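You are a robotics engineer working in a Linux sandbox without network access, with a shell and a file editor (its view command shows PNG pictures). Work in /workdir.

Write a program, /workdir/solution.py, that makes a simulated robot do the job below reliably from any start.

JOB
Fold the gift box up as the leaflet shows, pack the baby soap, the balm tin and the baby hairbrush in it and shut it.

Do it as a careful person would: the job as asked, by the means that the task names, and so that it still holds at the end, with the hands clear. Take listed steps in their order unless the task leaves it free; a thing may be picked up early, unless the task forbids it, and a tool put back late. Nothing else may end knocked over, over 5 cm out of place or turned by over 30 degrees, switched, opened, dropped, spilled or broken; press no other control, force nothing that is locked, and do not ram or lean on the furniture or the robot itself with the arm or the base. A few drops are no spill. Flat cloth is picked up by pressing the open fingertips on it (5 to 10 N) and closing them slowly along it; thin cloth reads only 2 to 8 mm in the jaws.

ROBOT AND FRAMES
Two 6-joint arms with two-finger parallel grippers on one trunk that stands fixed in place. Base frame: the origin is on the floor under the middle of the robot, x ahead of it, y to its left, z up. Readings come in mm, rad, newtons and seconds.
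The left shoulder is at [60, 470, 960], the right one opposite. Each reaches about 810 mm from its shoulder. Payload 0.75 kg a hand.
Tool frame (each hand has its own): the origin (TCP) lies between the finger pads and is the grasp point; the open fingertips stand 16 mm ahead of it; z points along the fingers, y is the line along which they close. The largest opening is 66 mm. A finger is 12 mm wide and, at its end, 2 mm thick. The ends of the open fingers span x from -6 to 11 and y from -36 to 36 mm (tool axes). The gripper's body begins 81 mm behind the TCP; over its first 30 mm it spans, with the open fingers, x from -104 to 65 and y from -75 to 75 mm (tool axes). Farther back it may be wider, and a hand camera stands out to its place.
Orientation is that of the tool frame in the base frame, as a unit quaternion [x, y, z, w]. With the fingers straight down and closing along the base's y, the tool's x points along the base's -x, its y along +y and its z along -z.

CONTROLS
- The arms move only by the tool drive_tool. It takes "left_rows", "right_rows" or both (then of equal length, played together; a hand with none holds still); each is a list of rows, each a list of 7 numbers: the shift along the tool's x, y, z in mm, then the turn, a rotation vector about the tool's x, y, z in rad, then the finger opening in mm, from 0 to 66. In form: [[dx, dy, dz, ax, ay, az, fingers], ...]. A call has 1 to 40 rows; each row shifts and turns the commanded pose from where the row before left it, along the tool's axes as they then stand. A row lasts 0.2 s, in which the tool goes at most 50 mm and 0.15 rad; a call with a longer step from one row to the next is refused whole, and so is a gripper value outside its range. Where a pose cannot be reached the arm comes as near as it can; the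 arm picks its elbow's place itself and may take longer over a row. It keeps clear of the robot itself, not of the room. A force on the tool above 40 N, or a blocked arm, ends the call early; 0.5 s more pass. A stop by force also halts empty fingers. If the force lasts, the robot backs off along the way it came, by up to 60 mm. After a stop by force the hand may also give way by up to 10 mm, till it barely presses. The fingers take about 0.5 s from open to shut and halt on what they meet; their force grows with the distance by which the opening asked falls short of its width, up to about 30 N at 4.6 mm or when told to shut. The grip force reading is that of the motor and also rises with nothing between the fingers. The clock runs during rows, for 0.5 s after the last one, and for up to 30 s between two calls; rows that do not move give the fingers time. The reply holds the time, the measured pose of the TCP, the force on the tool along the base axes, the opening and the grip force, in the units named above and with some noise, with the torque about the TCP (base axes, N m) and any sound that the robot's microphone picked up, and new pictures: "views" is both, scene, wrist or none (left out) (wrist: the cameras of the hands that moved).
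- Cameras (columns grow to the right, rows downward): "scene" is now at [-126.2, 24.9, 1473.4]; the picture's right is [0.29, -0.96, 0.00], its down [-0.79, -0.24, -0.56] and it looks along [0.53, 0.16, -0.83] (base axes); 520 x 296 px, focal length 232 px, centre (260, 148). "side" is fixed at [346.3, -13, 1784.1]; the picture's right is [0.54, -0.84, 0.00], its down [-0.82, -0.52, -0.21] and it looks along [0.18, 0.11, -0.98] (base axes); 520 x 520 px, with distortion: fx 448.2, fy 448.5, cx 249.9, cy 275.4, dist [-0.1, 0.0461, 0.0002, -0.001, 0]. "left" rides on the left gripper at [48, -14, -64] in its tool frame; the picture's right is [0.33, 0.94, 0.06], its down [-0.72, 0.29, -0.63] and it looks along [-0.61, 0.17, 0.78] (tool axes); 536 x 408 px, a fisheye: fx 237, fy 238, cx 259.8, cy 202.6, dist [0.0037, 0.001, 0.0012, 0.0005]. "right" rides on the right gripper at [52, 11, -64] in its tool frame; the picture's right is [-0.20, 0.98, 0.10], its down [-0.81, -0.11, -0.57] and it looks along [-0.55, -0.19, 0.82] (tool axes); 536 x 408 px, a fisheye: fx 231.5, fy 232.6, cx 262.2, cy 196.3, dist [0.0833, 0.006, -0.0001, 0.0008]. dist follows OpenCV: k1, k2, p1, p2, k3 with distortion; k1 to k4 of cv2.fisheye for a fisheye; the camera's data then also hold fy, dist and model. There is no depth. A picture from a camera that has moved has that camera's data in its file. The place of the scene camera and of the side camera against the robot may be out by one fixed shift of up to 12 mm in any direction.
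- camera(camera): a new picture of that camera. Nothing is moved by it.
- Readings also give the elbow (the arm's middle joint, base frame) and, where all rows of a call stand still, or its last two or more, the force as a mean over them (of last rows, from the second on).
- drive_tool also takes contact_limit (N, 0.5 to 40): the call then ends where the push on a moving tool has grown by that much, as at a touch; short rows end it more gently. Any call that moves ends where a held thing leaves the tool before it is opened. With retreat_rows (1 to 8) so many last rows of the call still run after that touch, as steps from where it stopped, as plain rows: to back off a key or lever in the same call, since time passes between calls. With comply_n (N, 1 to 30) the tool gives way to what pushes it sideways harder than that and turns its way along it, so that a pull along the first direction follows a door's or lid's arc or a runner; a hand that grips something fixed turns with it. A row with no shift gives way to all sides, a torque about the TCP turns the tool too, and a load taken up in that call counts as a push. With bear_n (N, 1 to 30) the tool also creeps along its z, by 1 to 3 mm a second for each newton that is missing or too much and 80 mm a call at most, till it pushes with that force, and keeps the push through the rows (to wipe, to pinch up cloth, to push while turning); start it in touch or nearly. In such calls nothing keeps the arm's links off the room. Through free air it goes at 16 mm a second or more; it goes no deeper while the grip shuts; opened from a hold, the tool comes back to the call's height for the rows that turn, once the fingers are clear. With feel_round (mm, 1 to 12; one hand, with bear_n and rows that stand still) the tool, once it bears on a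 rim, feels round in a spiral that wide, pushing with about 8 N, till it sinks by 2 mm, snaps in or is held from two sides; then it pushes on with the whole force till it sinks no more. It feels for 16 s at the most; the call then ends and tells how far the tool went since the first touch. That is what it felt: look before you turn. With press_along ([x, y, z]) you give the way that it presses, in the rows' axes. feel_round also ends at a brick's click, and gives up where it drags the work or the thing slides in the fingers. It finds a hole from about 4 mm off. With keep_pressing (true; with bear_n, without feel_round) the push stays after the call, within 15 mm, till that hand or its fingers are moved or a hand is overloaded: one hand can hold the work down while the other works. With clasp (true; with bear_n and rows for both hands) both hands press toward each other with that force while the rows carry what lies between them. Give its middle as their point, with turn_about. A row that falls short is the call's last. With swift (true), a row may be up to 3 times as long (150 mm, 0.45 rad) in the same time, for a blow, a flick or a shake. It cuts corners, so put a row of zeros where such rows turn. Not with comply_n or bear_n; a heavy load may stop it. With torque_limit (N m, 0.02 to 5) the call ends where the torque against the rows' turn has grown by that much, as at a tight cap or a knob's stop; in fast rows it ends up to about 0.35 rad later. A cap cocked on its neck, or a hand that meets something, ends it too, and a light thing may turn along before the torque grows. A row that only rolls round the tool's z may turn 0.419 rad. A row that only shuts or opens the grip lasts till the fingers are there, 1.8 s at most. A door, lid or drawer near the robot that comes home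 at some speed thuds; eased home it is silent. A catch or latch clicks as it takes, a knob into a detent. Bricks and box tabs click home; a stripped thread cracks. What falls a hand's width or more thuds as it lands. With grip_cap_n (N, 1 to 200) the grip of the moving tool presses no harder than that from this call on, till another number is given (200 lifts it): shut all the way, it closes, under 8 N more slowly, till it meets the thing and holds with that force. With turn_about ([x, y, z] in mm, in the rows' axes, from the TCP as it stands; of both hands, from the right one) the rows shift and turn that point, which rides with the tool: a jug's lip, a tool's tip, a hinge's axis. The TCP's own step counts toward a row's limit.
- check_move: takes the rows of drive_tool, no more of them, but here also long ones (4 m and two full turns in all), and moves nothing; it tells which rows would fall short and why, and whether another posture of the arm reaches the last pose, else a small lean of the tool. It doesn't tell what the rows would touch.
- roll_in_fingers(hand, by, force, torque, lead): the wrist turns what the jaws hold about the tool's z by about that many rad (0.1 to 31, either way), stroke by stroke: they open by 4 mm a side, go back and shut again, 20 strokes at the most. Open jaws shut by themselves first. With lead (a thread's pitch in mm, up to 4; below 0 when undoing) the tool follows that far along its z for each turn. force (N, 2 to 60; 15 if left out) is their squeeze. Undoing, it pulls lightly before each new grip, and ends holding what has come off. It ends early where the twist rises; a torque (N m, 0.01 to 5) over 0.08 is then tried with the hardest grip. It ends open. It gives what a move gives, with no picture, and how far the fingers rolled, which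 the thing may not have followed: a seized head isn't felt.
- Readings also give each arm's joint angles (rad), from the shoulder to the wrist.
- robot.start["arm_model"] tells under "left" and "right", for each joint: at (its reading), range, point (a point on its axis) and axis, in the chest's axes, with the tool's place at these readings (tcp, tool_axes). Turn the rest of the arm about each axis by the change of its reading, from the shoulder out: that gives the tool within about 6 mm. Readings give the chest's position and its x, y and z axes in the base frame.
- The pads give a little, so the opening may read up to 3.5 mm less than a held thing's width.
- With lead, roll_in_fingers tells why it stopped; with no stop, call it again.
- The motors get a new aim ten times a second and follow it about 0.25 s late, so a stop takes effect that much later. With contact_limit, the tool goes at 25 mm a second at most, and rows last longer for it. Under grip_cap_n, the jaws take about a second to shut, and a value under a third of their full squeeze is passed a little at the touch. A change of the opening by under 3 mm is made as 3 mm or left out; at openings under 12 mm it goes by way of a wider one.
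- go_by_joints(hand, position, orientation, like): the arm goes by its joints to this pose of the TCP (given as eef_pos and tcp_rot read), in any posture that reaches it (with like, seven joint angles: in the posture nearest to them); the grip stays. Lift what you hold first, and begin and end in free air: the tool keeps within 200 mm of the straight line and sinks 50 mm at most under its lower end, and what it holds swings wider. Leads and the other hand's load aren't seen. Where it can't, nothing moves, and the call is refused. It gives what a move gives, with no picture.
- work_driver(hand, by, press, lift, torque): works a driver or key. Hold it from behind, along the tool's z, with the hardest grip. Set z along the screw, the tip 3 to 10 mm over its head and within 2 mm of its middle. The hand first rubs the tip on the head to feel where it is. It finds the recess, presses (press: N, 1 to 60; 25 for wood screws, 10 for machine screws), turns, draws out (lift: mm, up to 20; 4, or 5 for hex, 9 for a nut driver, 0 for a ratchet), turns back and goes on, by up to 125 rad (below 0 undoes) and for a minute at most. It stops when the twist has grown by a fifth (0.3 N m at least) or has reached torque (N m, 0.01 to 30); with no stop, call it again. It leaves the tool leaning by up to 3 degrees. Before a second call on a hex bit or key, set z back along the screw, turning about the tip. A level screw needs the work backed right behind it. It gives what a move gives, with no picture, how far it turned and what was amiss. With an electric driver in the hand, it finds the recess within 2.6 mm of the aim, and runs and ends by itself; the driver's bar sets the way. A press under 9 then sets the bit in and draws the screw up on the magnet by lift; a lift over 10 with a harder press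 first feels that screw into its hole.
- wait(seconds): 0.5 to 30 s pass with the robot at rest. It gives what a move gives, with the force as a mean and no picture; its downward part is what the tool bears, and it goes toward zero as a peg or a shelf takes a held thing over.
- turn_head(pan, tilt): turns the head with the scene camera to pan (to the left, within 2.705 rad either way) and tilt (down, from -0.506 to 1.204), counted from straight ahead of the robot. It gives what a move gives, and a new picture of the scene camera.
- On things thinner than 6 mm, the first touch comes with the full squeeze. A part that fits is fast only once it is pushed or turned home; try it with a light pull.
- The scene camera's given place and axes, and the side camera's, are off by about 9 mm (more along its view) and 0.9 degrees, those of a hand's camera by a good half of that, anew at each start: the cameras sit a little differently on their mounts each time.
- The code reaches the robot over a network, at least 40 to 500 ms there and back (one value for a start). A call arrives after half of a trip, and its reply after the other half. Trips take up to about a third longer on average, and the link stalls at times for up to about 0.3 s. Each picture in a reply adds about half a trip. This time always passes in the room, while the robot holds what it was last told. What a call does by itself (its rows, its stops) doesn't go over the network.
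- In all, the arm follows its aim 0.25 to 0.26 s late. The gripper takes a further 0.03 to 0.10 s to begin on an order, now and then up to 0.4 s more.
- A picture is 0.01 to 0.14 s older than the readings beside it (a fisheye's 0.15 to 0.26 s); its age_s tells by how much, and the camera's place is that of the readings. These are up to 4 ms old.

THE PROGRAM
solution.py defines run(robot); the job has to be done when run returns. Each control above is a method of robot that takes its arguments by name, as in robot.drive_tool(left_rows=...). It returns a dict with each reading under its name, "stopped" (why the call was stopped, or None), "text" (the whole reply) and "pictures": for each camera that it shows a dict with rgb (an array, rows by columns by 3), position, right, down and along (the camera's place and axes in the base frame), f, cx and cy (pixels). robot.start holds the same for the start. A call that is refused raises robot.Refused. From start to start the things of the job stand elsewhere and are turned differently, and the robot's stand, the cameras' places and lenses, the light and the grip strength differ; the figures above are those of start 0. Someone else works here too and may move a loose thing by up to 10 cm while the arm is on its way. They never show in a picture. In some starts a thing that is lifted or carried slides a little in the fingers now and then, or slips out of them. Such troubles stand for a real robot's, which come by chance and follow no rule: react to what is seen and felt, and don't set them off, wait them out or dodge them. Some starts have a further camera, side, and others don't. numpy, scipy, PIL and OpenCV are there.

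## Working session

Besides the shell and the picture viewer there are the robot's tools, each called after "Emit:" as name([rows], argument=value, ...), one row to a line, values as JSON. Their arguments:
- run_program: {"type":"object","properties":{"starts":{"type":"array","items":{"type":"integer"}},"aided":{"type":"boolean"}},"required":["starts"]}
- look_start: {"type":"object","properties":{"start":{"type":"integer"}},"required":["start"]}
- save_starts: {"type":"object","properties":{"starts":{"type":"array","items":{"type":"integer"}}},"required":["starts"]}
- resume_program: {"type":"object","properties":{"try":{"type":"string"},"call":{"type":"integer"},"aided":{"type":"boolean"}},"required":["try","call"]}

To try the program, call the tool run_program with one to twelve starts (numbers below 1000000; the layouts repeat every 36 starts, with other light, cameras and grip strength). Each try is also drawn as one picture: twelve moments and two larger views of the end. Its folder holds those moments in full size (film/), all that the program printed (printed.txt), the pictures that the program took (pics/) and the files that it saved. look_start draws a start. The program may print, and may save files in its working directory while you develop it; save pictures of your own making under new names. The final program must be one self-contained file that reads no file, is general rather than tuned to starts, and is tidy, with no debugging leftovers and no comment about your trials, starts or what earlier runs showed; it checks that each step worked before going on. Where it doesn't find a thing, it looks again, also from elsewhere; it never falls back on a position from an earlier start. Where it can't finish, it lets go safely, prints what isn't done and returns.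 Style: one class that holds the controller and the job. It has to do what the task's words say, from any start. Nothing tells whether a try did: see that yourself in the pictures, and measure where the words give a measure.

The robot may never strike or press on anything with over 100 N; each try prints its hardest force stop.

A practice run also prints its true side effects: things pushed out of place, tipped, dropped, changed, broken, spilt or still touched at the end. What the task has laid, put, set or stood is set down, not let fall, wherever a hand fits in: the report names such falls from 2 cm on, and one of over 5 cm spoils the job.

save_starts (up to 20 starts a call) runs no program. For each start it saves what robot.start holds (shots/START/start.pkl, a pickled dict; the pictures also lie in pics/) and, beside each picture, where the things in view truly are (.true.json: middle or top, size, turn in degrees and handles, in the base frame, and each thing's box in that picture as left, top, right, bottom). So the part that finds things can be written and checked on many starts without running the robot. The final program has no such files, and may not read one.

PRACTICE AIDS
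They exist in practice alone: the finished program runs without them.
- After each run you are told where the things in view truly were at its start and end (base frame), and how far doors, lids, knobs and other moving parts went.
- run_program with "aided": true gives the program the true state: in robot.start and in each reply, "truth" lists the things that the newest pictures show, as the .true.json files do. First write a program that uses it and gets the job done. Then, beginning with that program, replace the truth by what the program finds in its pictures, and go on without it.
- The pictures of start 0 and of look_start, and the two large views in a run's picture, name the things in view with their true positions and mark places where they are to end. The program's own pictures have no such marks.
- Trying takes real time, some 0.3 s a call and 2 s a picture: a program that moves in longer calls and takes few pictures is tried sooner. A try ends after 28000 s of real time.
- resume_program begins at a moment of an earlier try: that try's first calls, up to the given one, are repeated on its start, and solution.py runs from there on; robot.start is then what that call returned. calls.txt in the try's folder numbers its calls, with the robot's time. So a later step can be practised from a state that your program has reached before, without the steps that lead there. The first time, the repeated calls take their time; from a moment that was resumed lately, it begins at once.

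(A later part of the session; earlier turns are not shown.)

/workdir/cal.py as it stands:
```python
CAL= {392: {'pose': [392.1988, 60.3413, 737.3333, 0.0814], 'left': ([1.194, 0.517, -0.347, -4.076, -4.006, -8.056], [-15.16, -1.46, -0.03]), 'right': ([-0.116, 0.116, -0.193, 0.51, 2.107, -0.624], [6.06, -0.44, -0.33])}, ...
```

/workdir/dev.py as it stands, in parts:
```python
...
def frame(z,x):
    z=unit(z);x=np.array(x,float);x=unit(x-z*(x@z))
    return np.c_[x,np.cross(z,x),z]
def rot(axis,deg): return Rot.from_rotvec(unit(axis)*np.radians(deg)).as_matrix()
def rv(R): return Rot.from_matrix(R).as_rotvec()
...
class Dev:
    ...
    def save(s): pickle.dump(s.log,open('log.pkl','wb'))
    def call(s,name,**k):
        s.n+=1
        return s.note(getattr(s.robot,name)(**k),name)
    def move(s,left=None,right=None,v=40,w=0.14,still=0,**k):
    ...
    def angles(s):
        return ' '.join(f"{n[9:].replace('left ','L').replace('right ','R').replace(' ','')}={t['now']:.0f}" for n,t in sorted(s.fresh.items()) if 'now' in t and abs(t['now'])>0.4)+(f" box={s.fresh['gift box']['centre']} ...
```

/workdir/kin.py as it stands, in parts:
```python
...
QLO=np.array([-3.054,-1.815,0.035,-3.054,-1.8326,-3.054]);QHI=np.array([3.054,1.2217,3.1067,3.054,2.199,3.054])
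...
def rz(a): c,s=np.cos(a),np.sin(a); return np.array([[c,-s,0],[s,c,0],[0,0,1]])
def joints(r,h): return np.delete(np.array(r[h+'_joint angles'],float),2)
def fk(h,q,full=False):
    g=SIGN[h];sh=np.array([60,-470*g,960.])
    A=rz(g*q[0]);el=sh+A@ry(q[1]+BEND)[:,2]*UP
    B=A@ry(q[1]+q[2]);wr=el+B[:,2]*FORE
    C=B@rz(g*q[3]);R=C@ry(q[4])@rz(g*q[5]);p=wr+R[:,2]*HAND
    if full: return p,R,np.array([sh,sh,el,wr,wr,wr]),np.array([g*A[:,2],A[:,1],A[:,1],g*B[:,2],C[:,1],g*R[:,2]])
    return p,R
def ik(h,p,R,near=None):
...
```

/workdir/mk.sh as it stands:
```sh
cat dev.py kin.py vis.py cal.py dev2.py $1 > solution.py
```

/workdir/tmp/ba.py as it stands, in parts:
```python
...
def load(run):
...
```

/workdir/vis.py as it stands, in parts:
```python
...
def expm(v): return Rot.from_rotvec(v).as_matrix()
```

```bash
cd /workdir
cat > dev2.py <<'E'
from collections import namedtuple
Way=namedtuple('Way','p R grip push')
TIP=np.array([3.5,0,16.]);STIFF=np.array([70,265,270,80,90,40.]);NONE=np.zeros(3)
class Exp(Dev):
    def __init__(s,robot,key,grip={}):
        super().__init__(robot);s.cal=CAL[key];s.setbox(s.cal['pose'])
        s.edge={h:np.array([[-2,-15,-9,-3,-4,-3],[2,9,5,3,4,3]])*1e-3 for h in H};s.dir={h:np.zeros(6) for h in H}
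        s.q={h:joints(s.r,h) for h in H};s.qc=dict(s.q)
        for h in grip: s.cmd[h][2]=grip[h]
        s.way={h:Way(*s.true(h),s.cmd[h][2],NONE) for h in H}
        if robot.start['clock']>1: s.see('resume');s.rebox()
    def state(s): return pickle.dumps((s.edge,s.dir,s.q,s.qc,{h:tuple(w) for h,w in s.way.items()},s.cmd))
    def restore(s,run,n):
        import glob
        L=pickle.load(open(glob.glob(f'/workdir/runs/{run}*')[0]+'/log.pkl','rb'))
        s.edge,s.dir,s.q,s.qc,w,s.cmd=pickle.loads([e['state'] for e in L[:n+1] if 'state' in e][-1]);s.way={h:Way(*x) for h,x in w.items()}
    def setbox(s,pose): s.bp=np.array(pose[:3],float);s.bR=rz(pose[3])
    def rebox(s):
        T=s.fresh;M={'gift box':('centre',0,0),'gift box left side':('pivot',-86.5,0),'gift box right side':('pivot',86.5,0),'gift box front wall':('pivot',0,-91.6),'gift box back wall':('pivot',0,91.5)}
        K=[k for k in M if k in T];a=np.array([M[k][1:] for k in K]);b=np.array([T[k][M[k][0]][:2] for k in K])
        y=np.radians(T['gift box']['yaw']) if 'gift box' in T else np.arctan2(s.bR[1,0],s.bR[0,0])
        x=least_squares(lambda x:np.r_[(a@rz(x[2])[:2,:2].T+x[:2]-b).ravel(),(x[2]-y)*(57 if 'gift box' in T else 1)],[0,0,y]).x
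        s.setbox([x[0],x[1],s.bp[2],x[2]])
    def solve(s,h,p,R,near):
        o,b=s.cal[h];q=ik(h,p-R@TIP-b,R,near+np.radians(o))
        assert q is not None,('unreachable',h,p)
        q=q-np.radians(o)
        assert not((q<QLO).any() or (q>QHI).any()),('limit',h,q,p)
        return q
    def true(s,h,q=None):
        o,b=s.cal[h];p,R=fk(h,(joints(s.r,h) if q is None else q)+np.radians(o));return p+b+R@TIP,R
    def tip(s,h,f=0):
        p,R=s.true(h);return s.bR.T@(p+R[:,1]*f*s.r[h+'_grip_width']/2-s.bp)
    def at(s,p,R,g,f=0,push=NONE):
        R=s.bR@R;return Way(s.bp+s.bR@np.array(p,float)-R[:,1]*f*g/2,R,g,s.bR@np.array(push,float))
    def play(s,steps,free,**k):
        """steps: hand -> list of (q, grip, push)"""
        C={};q0={h:joints(s.r,h) for h in steps}
        for h,S in steps.items():
            C[h]=[]
            for q,g,F in S:
                p,R,P,Ax=fk(h,q,True);load=np.cross(Ax,p+R@TIP-P)@F/1000/STIFF
                s.dir[h]=np.clip(s.dir[h]+(q-s.q[h])/.0015,-1,1);s.q[h]=q
                lo,hi=s.edge[h];s.qc[h]=q+load+(hi+lo)/2+(hi-lo)/2*s.dir[h]
                C[h].append((*fk(h,s.qc[h]),g))
        r=s.move(**C,v=49,w=.149,**k)
        if 'reach' in r['text'] or 'short' in r['text']: print([l for l in r['text'].split('\n') if 'reach' in l or 'short' in l])
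        if free and not r['stopped']:
            for h in steps:
                e=s.qc[h]-joints(r,h)
                for j in (0,1,2,4):
                    if abs(s.dir[h][j])==1:
                        i=int(s.dir[h][j]>0);s.edge[h][i,j]+=.7*np.clip(e[j]-s.edge[h][i,j],-.01,.01)
        return r
    def go(s,left=None,right=None,fix=0,v=30,w=.1,still=0,jt=False,**k):
        W={h:[s.at(*t) for t in (x if isinstance(x,list) else [x])] for h,x in (('left',left),('right',right)) if x is not None}
        S={h:[] for h in W};q={h:s.q[h] for h in W}
        for i in range(max(map(len,W.values()))):
            T={h:W[h][min(i,len(W[h])-1)] for h in W}
            n=int(np.ceil(max(max(np.linalg.norm(T[h].p-s.way[h].p)/v,np.linalg.norm(rv(s.way[h].R.T@T[h].R))/w,np.linalg.norm(T[h].push-s.way[h].push)/4,1) for h in W)))
            for h,b in T.items():
                a=s.way[h];rr=rv(a.R.T@b.R);qa=q[h]
                if jt: qb=s.solve(h,b.p,b.R,np.r_[qa[:3],0,0.3,0])
                for t in np.arange(1,n+1)/n:
                    qn=qa+(qb-qa)*t if jt else s.solve(h,a.p+(b.p-a.p)*t,a.R@expm(rr*t),q[h])
                    if abs(qn-q[h]).max()>.4: print('  jump',h,qn)
                    q[h]=qn;S[h].append((qn,b.grip,a.push+(b.push-a.push)*t))
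                s.way[h]=b
        r=s.play({h:x+x[-1:]*still for h,x in S.items()},fix>0,**k)
        for i in range(fix-1):
            S={}
            for h in W:
                e=s.q[h]-joints(r,h)
                if np.linalg.norm(s.true(h)[0]-s.way[h].p)>1:
                    s.dir[h]=np.where(abs(e)>.001,np.sign(e),s.dir[h]);S[h]=[(s.q[h],s.way[h].grip,s.way[h].push)]
            if not S: break
            r=s.play(S,True)
        return r
    def see(s,tag='',cams=('side',),fl=0,fr=0):
        T={}
        for c in cams: s.call('camera',camera=c);T.update(s.fresh);s.log[-1]['tag']=tag
        s.fresh=T;s.log[-1]['state']=s.state();I=lambda a:','.join('%.0f'%x for x in a)
        print(f'#{s.n}',tag,*[f"{h[0].upper()}({I(s.tip(h,f))}) F({I(s.bR.T@s.r.get(h+'_mean force',s.r[h+'_force']))})" for h,f in zip(H,(fl,fr))],s.angles())
def hand(yaw,lean=0,roll=0,spin=0):
    """fingers down, heading yaw (deg, box frame), leaning so that the tips point ahead; roll: tips point to the left of heading"""
    return rot(Z,yaw)@rot(X,roll)@rot(Y,-lean)@rot(Z,spin)@frame(-Z,-X)
E
cat > e4.py <<'E'
def run(robot):
    d=Exp(robot,392)
    try:
        RL=hand(-90,30);RR=hand(90,20,-14);C=('side','right')
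        d.go(left=([20,130,150],RL,0),right=([-60,-120,150],RR,66),jt=True)
        d.go(left=([-20,70,12],RL,0),right=([-144,-30,10],RR,66,1),fix=4);d.see('above',fr=1)
        d.go(left=([-20,70,3],RL,0),right=([-144,-30,0],RR,66,1),v=4,still=2);d.see('down',fr=1)
        d.go(left=([-20,70,3],RL,0,0,[0,0,-12]),still=2);d.see('press',C,fr=1)
        F=[4,0,0]
        for p,F in (([-135,-30,0],[4,0,-1]),([-135,-30,5],F),([-134,-30,10],F),([-131,-30,20],F),([-115,-30,28],NONE)):
            d.go(right=(p,RR,66,1,F),v=3,still=2);d.see(str(p),C,fr=1)
        for p in ([-88,-30,34],[-75,-30,32],[-62,-30,24]):
            d.go(right=(p,RR,66,1),v=5,still=2);d.see(str(p),C,fr=1)
            d.go(right=([-125,-30,22],RR,66,1),v=8,still=2);d.see('back',C,fr=1)
        d.call('wait',seconds=20);d.see('wait',C,fr=1)
    finally: d.save()
E
sh mk.sh e4.py
```

```text
(no output)
```

Emit:
run_program(starts=[26], aided=true)

```text
start 26: the program ran to its end; ended at 73 s after 47 calls; force stops 0; side effects: gift box is still touched; picture: runs/010_start26/film.png
truly, at the start (base frame, mm): gift box middle [392.0, 60.0, 737.0], turned 5.0 degrees; baby soap middle [384.0, -190.0, 747.0], turned -95.0 degrees; gift box inside top [392.0, 62.0, 739.0], turned 5.0 degrees; balm tin middle [253.0, -188.0, 747.0], turned -15.0 degrees; baby hairbrush middle [520.0, -233.0, 746.0], turned 85.0 degrees; gift box left side middle [281.0, 51.0, 737.0], turned to 0.0 degrees (shut 90.0, open 0.0); gift box front wall middle [402.0, -56.0, 737.0], turned to -0.0 degrees (shut 90.0, open 0.0); gift box left front ear middle [291.0, -66.0, 737.0], turned to -0.0 degrees (shut 90.0, open 0.0); gift box back wall middle [383.0, 176.0, 737.0], turned to -0.0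 degrees (shut 90.0, open 0.0); gift box left back ear middle [272.0, 167.0, 737.0], turned to 0.0 degrees (shut 90.0, open 0.0); gift box wall top middle [404.0, -83.0, 737.0], turned to -0.0 degrees (shut 90.0, open 0.0); gift box right side middle [503.0, 69.0, 737.0], turned to 0.0 degrees (shut 90.0, open 0.0); gift box inner wall middle [406.0, -111.0, 737.0], turned to 0.0 degrees (shut 90.0, open 0.0); gift box right front ear middle [513.0, -48.0, 737.0], turned to -0.0 degrees (shut 90.0, open 0.0); gift box right back ear middle [493.0, 185.0, 737.0], turned to 0.0 degrees (shut 90.0, open 0.0); gift box lid middle [374.0, 287.0, 737.0], turned to 0.0 degrees (shut 90.0, open 0.0)
truly, at the end (base frame, mm): gift box middle [396.0, 60.0, 737.0], turned 6.0 degrees; baby soap middle [384.0, -190.0, 747.0], turned -95.0 degrees; gift box inside top [396.0, 62.0, 739.0], turned 6.0 degrees; balm tin middle [253.0, -188.0, 747.0], turned -15.0 degrees; baby hairbrush middle [520.0, -233.0, 746.0], turned 85.0 degrees; gift box back wall middle [384.0, 175.0, 737.0], turned to 0.0 degrees (shut 90.0, open 0.0); gift box left side middle [285.0, 48.0, 738.0], turned to 0.6 degrees (shut 90.0, open 0.0); gift box left front ear middle [298.0, -69.0, 738.0], turned to -0.0 degrees (shut 90.0, open 0.0); gift box left back ear middle [273.0, 163.0, 738.0], turned to 0.0 degrees (shut 90.0, open 0.0); gift box right back ear middle [494.0, 187.0, 737.0], turned to 0.0 degrees (shut 90.0, open 0.0); gift box front wall middle [408.0, -56.0, 737.0], turned to -0.0 degrees (shut 90.0, open 0.0); gift box right side middle [506.0, 71.0, 737.0], turned to 0.0 degrees (shut 90.0, open 0.0); gift box lid middle [372.0, 286.0, 737.0], turned to -0.0 degrees (shut 90.0,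 open 0.0); gift box wall top middle [411.0, -84.0, 737.0], turned to 0.0 degrees (shut 90.0, open 0.0); gift box left lid wing middle [271.0, 278.0, 737.0], turned to 0.0 degrees (shut 90.0, open 0.0); gift box inner wall middle [414.0, -111.0, 737.0], turned to -0.0 degrees (shut 90.0, open 0.0)
truly, parts that move: gift box left side turns from 90 (shut) to 0 (open) degrees: 0 at the start, 0 to 2.4 on the way, 0.6 at the end; gift box front wall turns from 90 (shut) to 0 (open) degrees: -0 at the start, -0 to -0 on the way, -0 at the end; gift box left front ear turns from 90 (shut) to 0 (open) degrees: -0 at the start, -0 to -0 on the way, -0 at the end; gift box back wall turns from 90 (shut) to 0 (open) degrees: -0 at the start, -0 to -0 on the way, 0 at the end; gift box left back ear turns from 90 (shut) to 0 (open) degrees: 0 at the start, 0 to 0 on the way, 0 at the end; gift box wall top turns from 90 (shut) to 0 (open) degrees: -0 at the start, -0 to -0 on the way, 0 at the end; gift box right side turns from 90 (shut) to 0 (open) degrees: 0 at the start, 0 to 0 on the way, 0 at the end; gift box inner wall turns from 90 (shut) to 0 (open) degrees: 0 at the start, 0 to 0 on the way, -0 at the end
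#6 above L(-19,70,12) F(3,-1,-2) R(-140,-33,9) F(1,3,-2)  box=[392.0, 60.0, 737.0] 5.0 t0
#8 down L(-20,69,4) F(-1,2,1) R(-142,-33,-0) F(-3,-5,9)  box=[392.0, 60.0, 737.0] 5.0 t0
#11 press L(-19,68,4) F(-3,5,16) R(-142,-32,-0) F(-2,-4,6)  box=[393.0, 59.0, 737.0] 5.0 t0
#14 [-135, -30, 0] L(-19,67,4) F(-2,4,16) R(-135,-32,0) F(-7,-4,7)  box=[393.0, 59.0, 737.0] 5.0 t0
#17 [-135, -30, 5] L(-18,67,4) F(0,0,14) R(-131,-34,2) F(-3,1,-3) Lside=2 box=[396.0, 60.0, 737.0] 6.0 t0
#20 [-134, -30, 10] L(-18,67,4) F(-1,1,15) R(-115,-38,12) F(-1,-0,-2) Lside=1 box=[396.0, 60.0, 737.0] 6.0 t0
#23 [-131, -30, 20] L(-18,67,4) F(-1,1,15) R(-115,-37,23) F(-0,-0,-2) Lside=1 box=[396.0, 60.0, 737.0] 6.0 t0
#26 [-115, -30, 28] L(-18,67,4) F(-1,1,15) R(-113,-33,26) F(-2,-3,0) Lside=1 box=[396.0, 60.0, 737.0] 6.0 t0
#29 [-88, -30, 34] L(-18,67,4) F(-1,1,15) R(-86,-33,32) F(-2,-2,1) Lside=1 box=[396.0, 60.0, 737.0] 6.0 t0
#32 back L(-18,67,4) F(-1,1,15) R(-124,-31,22) F(2,3,-1) Lside=1 box=[396.0, 60.0, 737.0] 6.0 t0
#35 [-75, -30, 32] L(-18,67,4) F(-1,1,15) R(-73,-32,30) F(-2,-3,1) Lside=1 box=[396.0, 60.0, 737.0] 6.0 t0
#38 back L(-18,67,4) F(-1,2,15) R(-124,-31,21) F(2,3,-2) Lside=1 box=[396.0, 60.0, 737.0] 6.0 t0
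#41 [-62, -30, 24] L(-18,67,4) F(-1,1,14) R(-60,-32,22) F(-2,-3,1) Lside=1 box=[396.0, 60.0, 737.0] 6.0 t0
#44 back L(-18,67,4) F(-1,1,15) R(-124,-31,22) F(2,3,-2) Lside=1 box=[396.0, 60.0, 737.0] 6.0 t0
#47 wait L(-18,67,4) F(-1,1,14) R(-124,-31,22) F(2,3,-1) Lside=1 box=[396.0, 60.0, 737.0] 6.0 t0
```

```bash
cd /workdir; cat > e6.py <<'E'
def run(robot):
    d=Exp(robot,440)
    try:
        RR=hand(90,30);C=('side','left')
        d.go(left=([-130,50,120],hand(0,15,0,-90),66),right=([0,-100,150],RR,0),jt=True)
        d.go(right=([0,-50,12],RR,0),fix=3)
        d.go(right=([0,-50,4],RR,0,0,[0,0,-16]),v=4,still=2)
        for lean,F in ((15,5),(30,5),(42,5),(55,5)):
            R=hand(0,lean,0,-90);f=-1
            d.go(left=([-150,10,30],R,66,f));d.see('',fl=f);d.rebox()
            d.go(left=([-143,10,6],R,66,f),fix=3)
            d.go(left=([-143,10,-1],R,66,f,[0,0,-1]),v=3,still=2)
            for p,F in (([-135,10,-1],[F,0,-1]),([-135,10,2],[F,0,0]),([-134,10,7],[F*.7,0,0])):
                d.go(left=(p,R,66,f,F),v=1.5,still=2);d.see(str((lean,p)),C,fl=f)
            if d.truth['gift box left side']['now']>4: break
        for p in ([-110,10,25],[-90,10,34],[-75,10,32],[-62,10,24]):
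            R=hand(0,15,0,-90)
            d.go(left=(p,R,66,f),v=5,still=2);d.see(str(p),C,fl=f)
            d.go(left=([-125,10,12],R,66,f),v=8,still=2);d.see('back',C,fl=f)
        d.call('wait',seconds=20);d.see('wait',C,fl=f)
    finally: d.save()
E
sh mk.sh e6.py
```

```text
(no output)
```

Emit:
run_program(starts=[6], aided=true)

```text
start 6: the program ran to its end; ended at 120 s after 89 calls; force stops 0; side effects: gift box is still touched; picture: runs/011_start6/film.png
truly, at the start (base frame, mm): gift box middle [440.0, 76.0, 746.0], turned -24.0 degrees; baby soap middle [308.0, -125.0, 756.0], turned 122.0 degrees; gift box inside top [441.0, 77.0, 747.0], turned -24.0 degrees; balm tin middle [457.0, -188.0, 755.0], turned 37.0 degrees; baby hairbrush middle [615.0, -53.0, 754.0], turned -53.0 degrees; gift box left side middle [339.0, 122.0, 746.0], turned to 0.0 degrees (shut 90.0, open 0.0); gift box left back ear middle [386.0, 227.0, 746.0], turned to 0.0 degrees (shut 90.0, open 0.0); gift box left front ear middle [290.0, 15.0, 746.0], turned to -0.0 degrees (shut 90.0, open 0.0); gift box inner wall middle [369.0, -80.0, 746.0], turned to 0.0 degrees (shut 90.0, open 0.0); gift box wall top middle [380.0, -55.0, 746.0], turned to -0.0 degrees (shut 90.0, open 0.0); gift box back wall middle [488.0, 182.0, 746.0], turned to -0.0 degrees (shut 90.0, open 0.0); gift box front wall middle [392.0, -30.0, 746.0], turned to -0.0 degrees (shut 90.0, open 0.0); gift box right front ear middle [493.0, -77.0, 746.0], turned to -0.0 degrees (shut 90.0, open 0.0); gift box left lid wing middle [443.0, 328.0, 746.0], turned to 0.0 degrees (shut 90.0, open 0.0); gift box right side middle [541.0, 30.0, 746.0], turned to 0.0 degrees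 (shut 90.0, open 0.0); gift box lid middle [533.0, 283.0, 746.0], turned to 0.0 degrees (shut 90.0, open 0.0)
truly, at the end (base frame, mm): gift box middle [442.0, 76.0, 746.0], turned -25.0 degrees; baby soap middle [308.0, -125.0, 756.0], turned 122.0 degrees; gift box inside top [443.0, 78.0, 747.0], turned -25.0 degrees; balm tin middle [457.0, -188.0, 755.0], turned 37.0 degrees; baby hairbrush middle [615.0, -53.0, 754.0], turned -53.0 degrees; gift box left side middle [341.0, 123.0, 746.0], turned to 0.6 degrees (shut 90.0, open 0.0); gift box front wall middle [393.0, -29.0, 746.0], turned to 0.0 degrees (shut 90.0, open 0.0); gift box wall top middle [381.0, -54.0, 746.0], turned to -0.0 degrees (shut 90.0, open 0.0); gift box inner wall middle [370.0, -79.0, 746.0], turned to -0.0 degrees (shut 90.0, open 0.0); gift box left back ear middle [391.0, 228.0, 746.0], turned to 0.0 degrees (shut 90.0, open 0.0); gift box left front ear middle [292.0, 17.0, 746.0], turned to 0.0 degrees (shut 90.0, open 0.0); gift box right side middle [543.0, 29.0, 746.0], turned to 0.0 degrees (shut 90.0, open 0.0); gift box right front ear middle [493.0, -77.0, 746.0], turned to 0.0 degrees (shut 90.0, open 0.0); gift box back wall middle [491.0, 182.0, 746.0], turned to 0.0 degrees (shut 90.0, open 0.0); gift box right back ear middle [592.0, 134.0, 746.0], turned to 0.0 degrees (shut 90.0, open 0.0); gift box left lid wing middle [448.0, 328.0, 746.0], turned to 0.0 degrees (shut 90.0, open 0.0)
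truly, parts that move: gift box left side turns from 90 (shut) to 0 (open) degrees: 0 at the start, 0 to 2 on the way, 0.6 at the end; gift box left back ear turns from 90 (shut) to 0 (open) degrees: 0 at the start, 0 to 0 on the way, 0 at the end; gift box left front ear turns from 90 (shut) to 0 (open) degrees: -0 at the start, -0 to -0 on the way, 0 at the end; gift box inner wall turns from 90 (shut) to 0 (open) degrees: 0 at the start, 0 to 0 on the way, -0 at the end; gift box wall top turns from 90 (shut) to 0 (open) degrees: -0 at the start, -0 to -0 on the way, -0 at the end; gift box back wall turns from 90 (shut) to 0 (open) degrees: -0 at the start, -0 to -0 on the way, 0 at the end; gift box front wall turns from 90 (shut) to 0 (open) degrees: -0 at the start, -0 to -0 on the way, 0 at the end; gift box right front ear turns from 90 (shut) to 0 (open) degrees: -0 at the start, -0 to -0 on the way, 0 at the end
,-52,4) F(-1,-7,23) Lside=1 box=[440.0, 76.0, 746.0] -24.0 t0
#19 (15, [-134, 10, 7]) L(-127,12,10) F(-1,0,-2) R(1,-52,4) F(-1,-6,22) Lside=1 box=[441.0, 76.0, 746.0] -25.0 t0
#21  L(-149,9,30) F(2,-1,-2) R(1,-52,4) F(-1,-6,22) Lside=1 box=[441.0, 76.0, 746.0] -25.0 t0
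#28 (30, [-135, 10, -1]) L(-135,8,-0) F(-10,3,7) R(0,-52,4) F(-1,-6,22) Lside=1 box=[441.0, 76.0, 746.0] -25.0 t0
#31 (30, [-135, 10, 2]) L(-135,8,1) F(-4,-0,-3) R(0,-52,4) F(-1,-7,24) Lside=2 box=[441.0, 76.0, 746.0] -25.0 t0
#34 (30, [-134, 10, 7]) L(-133,9,6) F(-4,-1,-4) R(0,-52,4) F(-1,-5,22) Lside=0 box=[441.0, 76.0, 746.0] -25.0 t0
#36  L(-149,8,31) F(2,-1,-2) R(0,-52,4) F(-1,-5,22) Lside=0 box=[441.0, 76.0, 746.0] -25.0 t0
#41 (42, [-135, 10, -1]) L(-134,10,1) F(-11,2,7) R(-0,-52,4) F(-1,-4,21) Lside=0 box=[441.0, 76.0, 746.0] -25.0 t0
#44 (42, [-135, 10, 2]) L(-134,10,2) F(-5,-1,-3) R(0,-52,4) F(-1,-4,22) Lside=2 box=[442.0, 76.0, 746.0] -25.0 t0
#47 (42, [-134, 10, 7]) L(-128,13,11) F(-0,-0,-2) R(0,-52,4) F(-1,-6,22) Lside=1 box=[442.0, 76.0, 746.0] -25.0 t0
#49  L(-149,8,32) F(2,-1,-2) R(0,-52,4) F(-0,-4,22) Lside=1 box=[442.0, 76.0, 746.0] -25.0 t0
#56 (55, [-135, 10, -1]) L(-134,11,1) F(-8,1,5) R(-0,-52,4) F(-0,-4,21) Lside=1 box=[442.0, 76.0, 746.0] -25.0 t0
#59 (55, [-135, 10, 2]) L(-134,14,2) F(-3,-1,-2) R(-0,-52,4) F(-1,-5,22) Lside=1 box=[442.0, 76.0, 746.0] -25.0 t0
#62 (55, [-134, 10, 7]) L(-131,15,9) F(1,-0,-2) R(-0,-52,4) F(-1,-5,22) Lside=1 box=[442.0, 76.0, 746.0] -25.0 t0
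  jump left [ 1.   0.4  2.1 -1.4  0.3  0.4]
  jump left [ 1.   0.5  2.  -0.9  0.4 -0.1]
#65 [-110, 10, 25] L(-109,10,25) F(-2,1,1) R(-0,-52,4) F(-1,-4,22) Lside=1 box=[442.0, 76.0, 746.0] -25.0 t0
#68 back L(-126,10,12) F(2,-1,-0) R(-0,-52,4) F(0,-4,21) Lside=1 box=[442.0, 76.0, 746.0] -25.0 t0
#71 [-90, 10, 34] L(-90,9,33) F(-4,1,0) R(-0,-52,4) F(-0,-4,21) Lside=1 box=[442.0, 76.0, 746.0] -25.0 t0
#74 back L(-128,10,10) F(2,-1,-2) R(-0,-52,4) F(-1,-3,21) Lside=1 box=[442.0, 76.0, 746.0] -25.0 t0
#77 [-75, 10, 32] L(-77,13,30) F(-5,3,1) R(1,-52,4) F(-1,-4,21) Lside=1 box=[442.0, 76.0, 746.0] -25.0 t0
#80 back L(-128,10,11) F(3,-1,-1) R(-0,-52,4) F(-1,-4,22) Lside=1 box=[442.0, 76.0, 746.0] -25.0 t0
#83 [-62, 10, 24] L(-64,16,22) F(-5,4,-1) R(1,-52,4) F(-1,-5,22) Lside=1 box=[442.0, 76.0, 746.0] -25.0 t0
#86 back L(-128,10,10) F(3,-1,-1) R(-0,-52,4) F(-0,-4,21) Lside=1 box=[442.0, 76.0, 746.0] -25.0 t0
#89 wait L(-128,10,10) F(3,-1,-2) R(-0,-52,4) F(-1,-3,21) Lside=1 box=[442.0, 76.0, 746.0] -25.0 t0
```

```bash
cd /workdir && ls && cat dev.py && cat dev2.py && cat mk.sh && cat show.py
```

```text
cal.py
dev.py
dev2.py
e1.py
e2.py
e3.py
e4.py
e5.py
e6.py
kin.py
lib0.py
mk.sh
pics
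runs
shots
show.py
solution.py
start0
tmp
vis.py
import numpy as np, cv2, pickle
from scipy.spatial.transform import Rotation as Rot, Slerp
np.set_printoptions(precision=1,suppress=True,linewidth=200)
H=('left','right')
def unit(v): v=np.array(v,float); return v/np.linalg.norm(v)
def frame(z,x):
    z=unit(z);x=np.array(x,float);x=unit(x-z*(x@z))
    return np.c_[x,np.cross(z,x),z]
def rot(axis,deg): return Rot.from_rotvec(unit(axis)*np.radians(deg)).as_matrix()
def rv(R): return Rot.from_matrix(R).as_rotvec()
X,Y,Z=np.eye(3)
class Dev:
    def __init__(s,robot):
        s.robot=robot; s.r=robot.start; s.log=[]; s.truth={}; s.n=0
        s.cmd={h:[*s.meas(h),float(np.clip(s.r[h+'_grip_width'],0,66))] for h in H}
        s.note(s.r,'start')
    def meas(s,h): return np.array(s.r[h+'_eef_pos'],float),Rot.from_quat(s.r[h+'_tcp_rot']).as_matrix()
    def note(s,r,tag):
        if 'left_eef_pos' in r: s.r=r
        tr=r.get('truth') or []
        if isinstance(tr,dict): tr=tr.get('things',[])
        s.fresh={t['name']:t for t in tr}
        s.truth.update(s.fresh)
        s.log.append(dict(tag=tag,r=r,last=({k:v for k,v in s.r.items() if k!='pictures'}),cmd={h:[np.copy(x) for x in s.cmd[h]] for h in H}))
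        return r
    def save(s): pickle.dump(s.log,open('log.pkl','wb'))
    def call(s,name,**k):
        s.n+=1
        return s.note(getattr(s.robot,name)(**k),name)
    def move(s,left=None,right=None,v=40,w=0.14,still=0,**k):
        W={h:x for h,x in (('left',left),('right',right)) if x is not None}
        W={h:([x] if isinstance(x,tuple) else list(x)) for h,x in W.items()}
        m=max(map(len,W.values()))
        P={h:[tuple(s.cmd[h])] for h in W}
        for i in range(m):
            seg={};n=1
            for h in W:
                p0,R0,g0=P[h][-1]; t=tuple(W[h][min(i,len(W[h])-1)])+(None,None)
                p1=p0 if t[0] is None else np.array(t[0],float); R1=R0 if t[1] is None else t[1]; g=g0 if t[2] is None else t[2]
                a=rv(R0.T@R1); seg[h]=(p0,R0,p1,a,g)
                n=max(n,int(np.ceil(np.linalg.norm(p1-p0)/v)),int(np.ceil(np.linalg.norm(a)/w)))
            for h,(p0,R0,p1,a,g) in seg.items():
                P[h]+=[(p0+(p1-p0)*j/n,R0@Rot.from_rotvec(a*j/n).as_matrix(),g) for j in range(1,n+1)]
        for h in W: P[h]+=[P[h][-1]]*still
        N=len(P[h])-1; views=k.pop('views',None)
        for i in range(0,N,40):
            j=min(N,i+40)
            rows={h+'_rows':[[*map(float,a[1].T@(b[0]-a[0])),*map(float,rv(a[1].T@b[1])),float(b[2])] for a,b in zip(P[h][i:j],P[h][i+1:j+1])] for h in W}
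            if views and j==N: k['views']=views
            for h in W: s.cmd[h]=list(P[h][j])
            r=s.call('drive_tool',**rows,**k)
            if r['stopped']:
                print('  stopped:',r['stopped'])
                for h in W: s.cmd[h][:2]=s.meas(h)
                break
        return r
    def angles(s):
        return ' '.join(f"{n[9:].replace('left ','L').replace('right ','R').replace(' ','')}={t['now']:.0f}" for n,t in sorted(s.fresh.items()) if 'now' in t and abs(t['now'])>0.4)+(f" box={s.fresh['gift box']['centre']} {s.fresh['gift box']['yaw']} t{s.fresh['gift box']['tilt']}" if 'gift box' in s.fresh else '')
from collections import namedtuple
Way=namedtuple('Way','p R grip push')
TIP=np.array([3.5,0,16.]);STIFF=np.array([70,265,270,80,90,40.]);NONE=np.zeros(3)
class Exp(Dev):
    def __init__(s,robot,key,grip={}):
        super().__init__(robot);s.cal=CAL[key];s.setbox(s.cal['pose'])
        s.edge={h:np.array([[-2,-15,-9,-3,-4,-3],[2,9,5,3,4,3]])*1e-3 for h in H};s.dir={h:np.zeros(6) for h in H}
        s.q={h:joints(s.r,h) for h in H};s.qc=dict(s.q)
        for h in grip: s.cmd[h][2]=grip[h]
        s.way={h:Way(*s.true(h),s.cmd[h][2],NONE) for h in H}
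        if robot.start['clock']>1: s.see('resume');s.rebox()
    def state(s): return pickle.dumps((s.edge,s.dir,s.q,s.qc,{h:tuple(w) for h,w in s.way.items()},s.cmd))
    def restore(s,run,n):
        import glob
        L=pickle.load(open(glob.glob(f'/workdir/runs/{run}*')[0]+'/log.pkl','rb'))
        s.edge,s.dir,s.q,s.qc,w,s.cmd=pickle.loads([e['state'] for e in L[:n+1] if 'state' in e][-1]);s.way={h:Way(*x) for h,x in w.items()}
    def setbox(s,pose): s.bp=np.array(pose[:3],float);s.bR=rz(pose[3])
    def rebox(s):
        T=s.fresh;M={'gift box':('centre',0,0),'gift box left side':('pivot',-86.5,0),'gift box right side':('pivot',86.5,0),'gift box front wall':('pivot',0,-91.6),'gift box back wall':('pivot',0,91.5)}
        K=[k for k in M if k in T];a=np.array([M[k][1:] for k in K]);b=np.array([T[k][M[k][0]][:2] for k in K])
        y=np.radians(T['gift box']['yaw']) if 'gift box' in T else np.arctan2(s.bR[1,0],s.bR[0,0])
        x=least_squares(lambda x:np.r_[(a@rz(x[2])[:2,:2].T+x[:2]-b).ravel(),(x[2]-y)*(57 if 'gift box' in T else 1)],[0,0,y]).x
        s.setbox([x[0],x[1],s.bp[2],x[2]])
    def solve(s,h,p,R,near):
        o,b=s.cal[h];q=ik(h,p-R@TIP-b,R,near+np.radians(o))
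        assert q is not None,('unreachable',h,p)
        q=q-np.radians(o)
        assert not((q<QLO).any() or (q>QHI).any()),('limit',h,q,p)
        return q
    def true(s,h,q=None):
        o,b=s.cal[h];p,R=fk(h,(joints(s.r,h) if q is None else q)+np.radians(o));return p+b+R@TIP,R
    def tip(s,h,f=0):
        p,R=s.true(h);return s.bR.T@(p+R[:,1]*f*s.r[h+'_grip_width']/2-s.bp)
    def at(s,p,R,g,f=0,push=NONE):
        R=s.bR@R;return Way(s.bp+s.bR@np.array(p,float)-R[:,1]*f*g/2,R,g,s.bR@np.array(push,float))
    def play(s,steps,free,**k):
        """steps: hand -> list of (q, grip, push)"""
        C={};q0={h:joints(s.r,h) for h in steps}
        for h,S in steps.items():
            C[h]=[]
            for q,g,F in S:
                p,R,P,Ax=fk(h,q,True);load=np.cross(Ax,p+R@TIP-P)@F/1000/STIFF
                s.dir[h]=np.clip(s.dir[h]+(q-s.q[h])/.0015,-1,1);s.q[h]=q
                lo,hi=s.edge[h];s.qc[h]=q+load+(hi+lo)/2+(hi-lo)/2*s.dir[h]
                C[h].append((*fk(h,s.qc[h]),g))
        r=s.move(**C,v=49,w=.149,**k)
        if 'reach' in r['text'] or 'short' in r['text']: print([l for l in r['text'].split('\n') if 'reach' in l or 'short' in l])
        if free and not r['stopped']:
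            for h in steps:
                e=s.qc[h]-joints(r,h)
                for j in (0,1,2,4):
                    if abs(s.dir[h][j])==1:
                        i=int(s.dir[h][j]>0);s.edge[h][i,j]+=.7*np.clip(e[j]-s.edge[h][i,j],-.01,.01)
        return r
    def go(s,left=None,right=None,fix=0,v=30,w=.1,still=0,jt=False,**k):
        W={h:[s.at(*t) for t in (x if isinstance(x,list) else [x])] for h,x in (('left',left),('right',right)) if x is not None}
        S={h:[] for h in W};q={h:s.q[h] for h in W}
        for i in range(max(map(len,W.values()))):
            T={h:W[h][min(i,len(W[h])-1)] for h in W}
            n=int(np.ceil(max(max(np.linalg.norm(T[h].p-s.way[h].p)/v,np.linalg.norm(rv(s.way[h].R.T@T[h].R))/w,np.linalg.norm(T[h].push-s.way[h].push)/4,1) for h in W)))
            for h,b in T.items():
                a=s.way[h];rr=rv(a.R.T@b.R);qa=q[h]
                if jt: qb=s.solve(h,b.p,b.R,np.r_[qa[:3],0,0.3,0])
                for t in np.arange(1,n+1)/n:
                    qn=qa+(qb-qa)*t if jt else s.solve(h,a.p+(b.p-a.p)*t,a.R@expm(rr*t),q[h])
                    if abs(qn-q[h]).max()>.4: print('  jump',h,qn)
                    q[h]=qn;S[h].append((qn,b.grip,a.push+(b.push-a.push)*t))
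                s.way[h]=b
        r=s.play({h:x+x[-1:]*still for h,x in S.items()},fix>0,**k)
        for i in range(fix-1):
            S={}
            for h in W:
                e=s.q[h]-joints(r,h)
                if np.linalg.norm(s.true(h)[0]-s.way[h].p)>1:
                    s.dir[h]=np.where(abs(e)>.001,np.sign(e),s.dir[h]);S[h]=[(s.q[h],s.way[h].grip,s.way[h].push)]
            if not S: break
            r=s.play(S,True)
        return r
    def see(s,tag='',cams=('side',),fl=0,fr=0):
        T={}
        for c in cams: s.call('camera',camera=c);T.update(s.fresh);s.log[-1]['tag']=tag
        s.fresh=T;s.log[-1]['state']=s.state();I=lambda a:','.join('%.0f'%x for x in a)
        print(f'#{s.n}',tag,*[f"{h[0].upper()}({I(s.tip(h,f))}) F({I(s.bR.T@s.r.get(h+'_mean force',s.r[h+'_force']))})" for h,f in zip(H,(fl,fr))],s.angles())
def hand(yaw,lean=0,roll=0,spin=0):
    """fingers down, heading yaw (deg, box frame), leaning so that the tips point ahead; roll: tips point to the left of heading"""
    return rot(Z,yaw)@rot(X,roll)@rot(Y,-lean)@rot(Z,spin)@frame(-Z,-X)
cat dev.py kin.py vis.py cal.py dev2.py $1 > solution.py
import sys,pickle,glob
from lib0 import *
# usage: show.py run cam [first last step] ; rectified crop round the box for side cam
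run=sorted(glob.glob(f'runs/{sys.argv[1]}*'))[-1];L=pickle.load(open(run+'/log.pkl','rb'));cams=sys.argv[2].split(',')
I=[];b=None
for i,e in enumerate(L):
    for t in e['r'].get('truth') or []:
        if t['name']=='gift box': b=t['centre']
    for cam in cams:
        c=e['r'].get('pictures',{}).get(cam)
        if c is None or i==0: continue
        im=c['rgb']
        if cam in('side','scene'):
            u=proj(c,np.array(b)+[0,0,30]);w=105 if cam=='side' else 70
            im=cv2.warpAffine(im,np.array([[200/w,0,200-u[0]*200/w],[0,200/w,152-u[1]*200/w]]),(400,304),flags=cv2.INTER_CUBIC)
        else: im=cv2.resize(im[::-1,::-1],(400,304),interpolation=cv2.INTER_AREA)
        im=(255*(im[:,:,::-1]/255.)**.75).astype(np.uint8).copy();cv2.putText(im,f"{i} {e['tag']}",(3,14),0,.5,(0,255,255),1);I.append(im)
if len(sys.argv)>3: I=eval('I['+sys.argv[3]+']')
I+=[I[0]*0]*(-len(I)%4) if len(I)>4 else []
cv2.imwrite('tmp/a.png',np.vstack([np.hstack(I[i:i+4]) for i in range(0,len(I),4)]))
```

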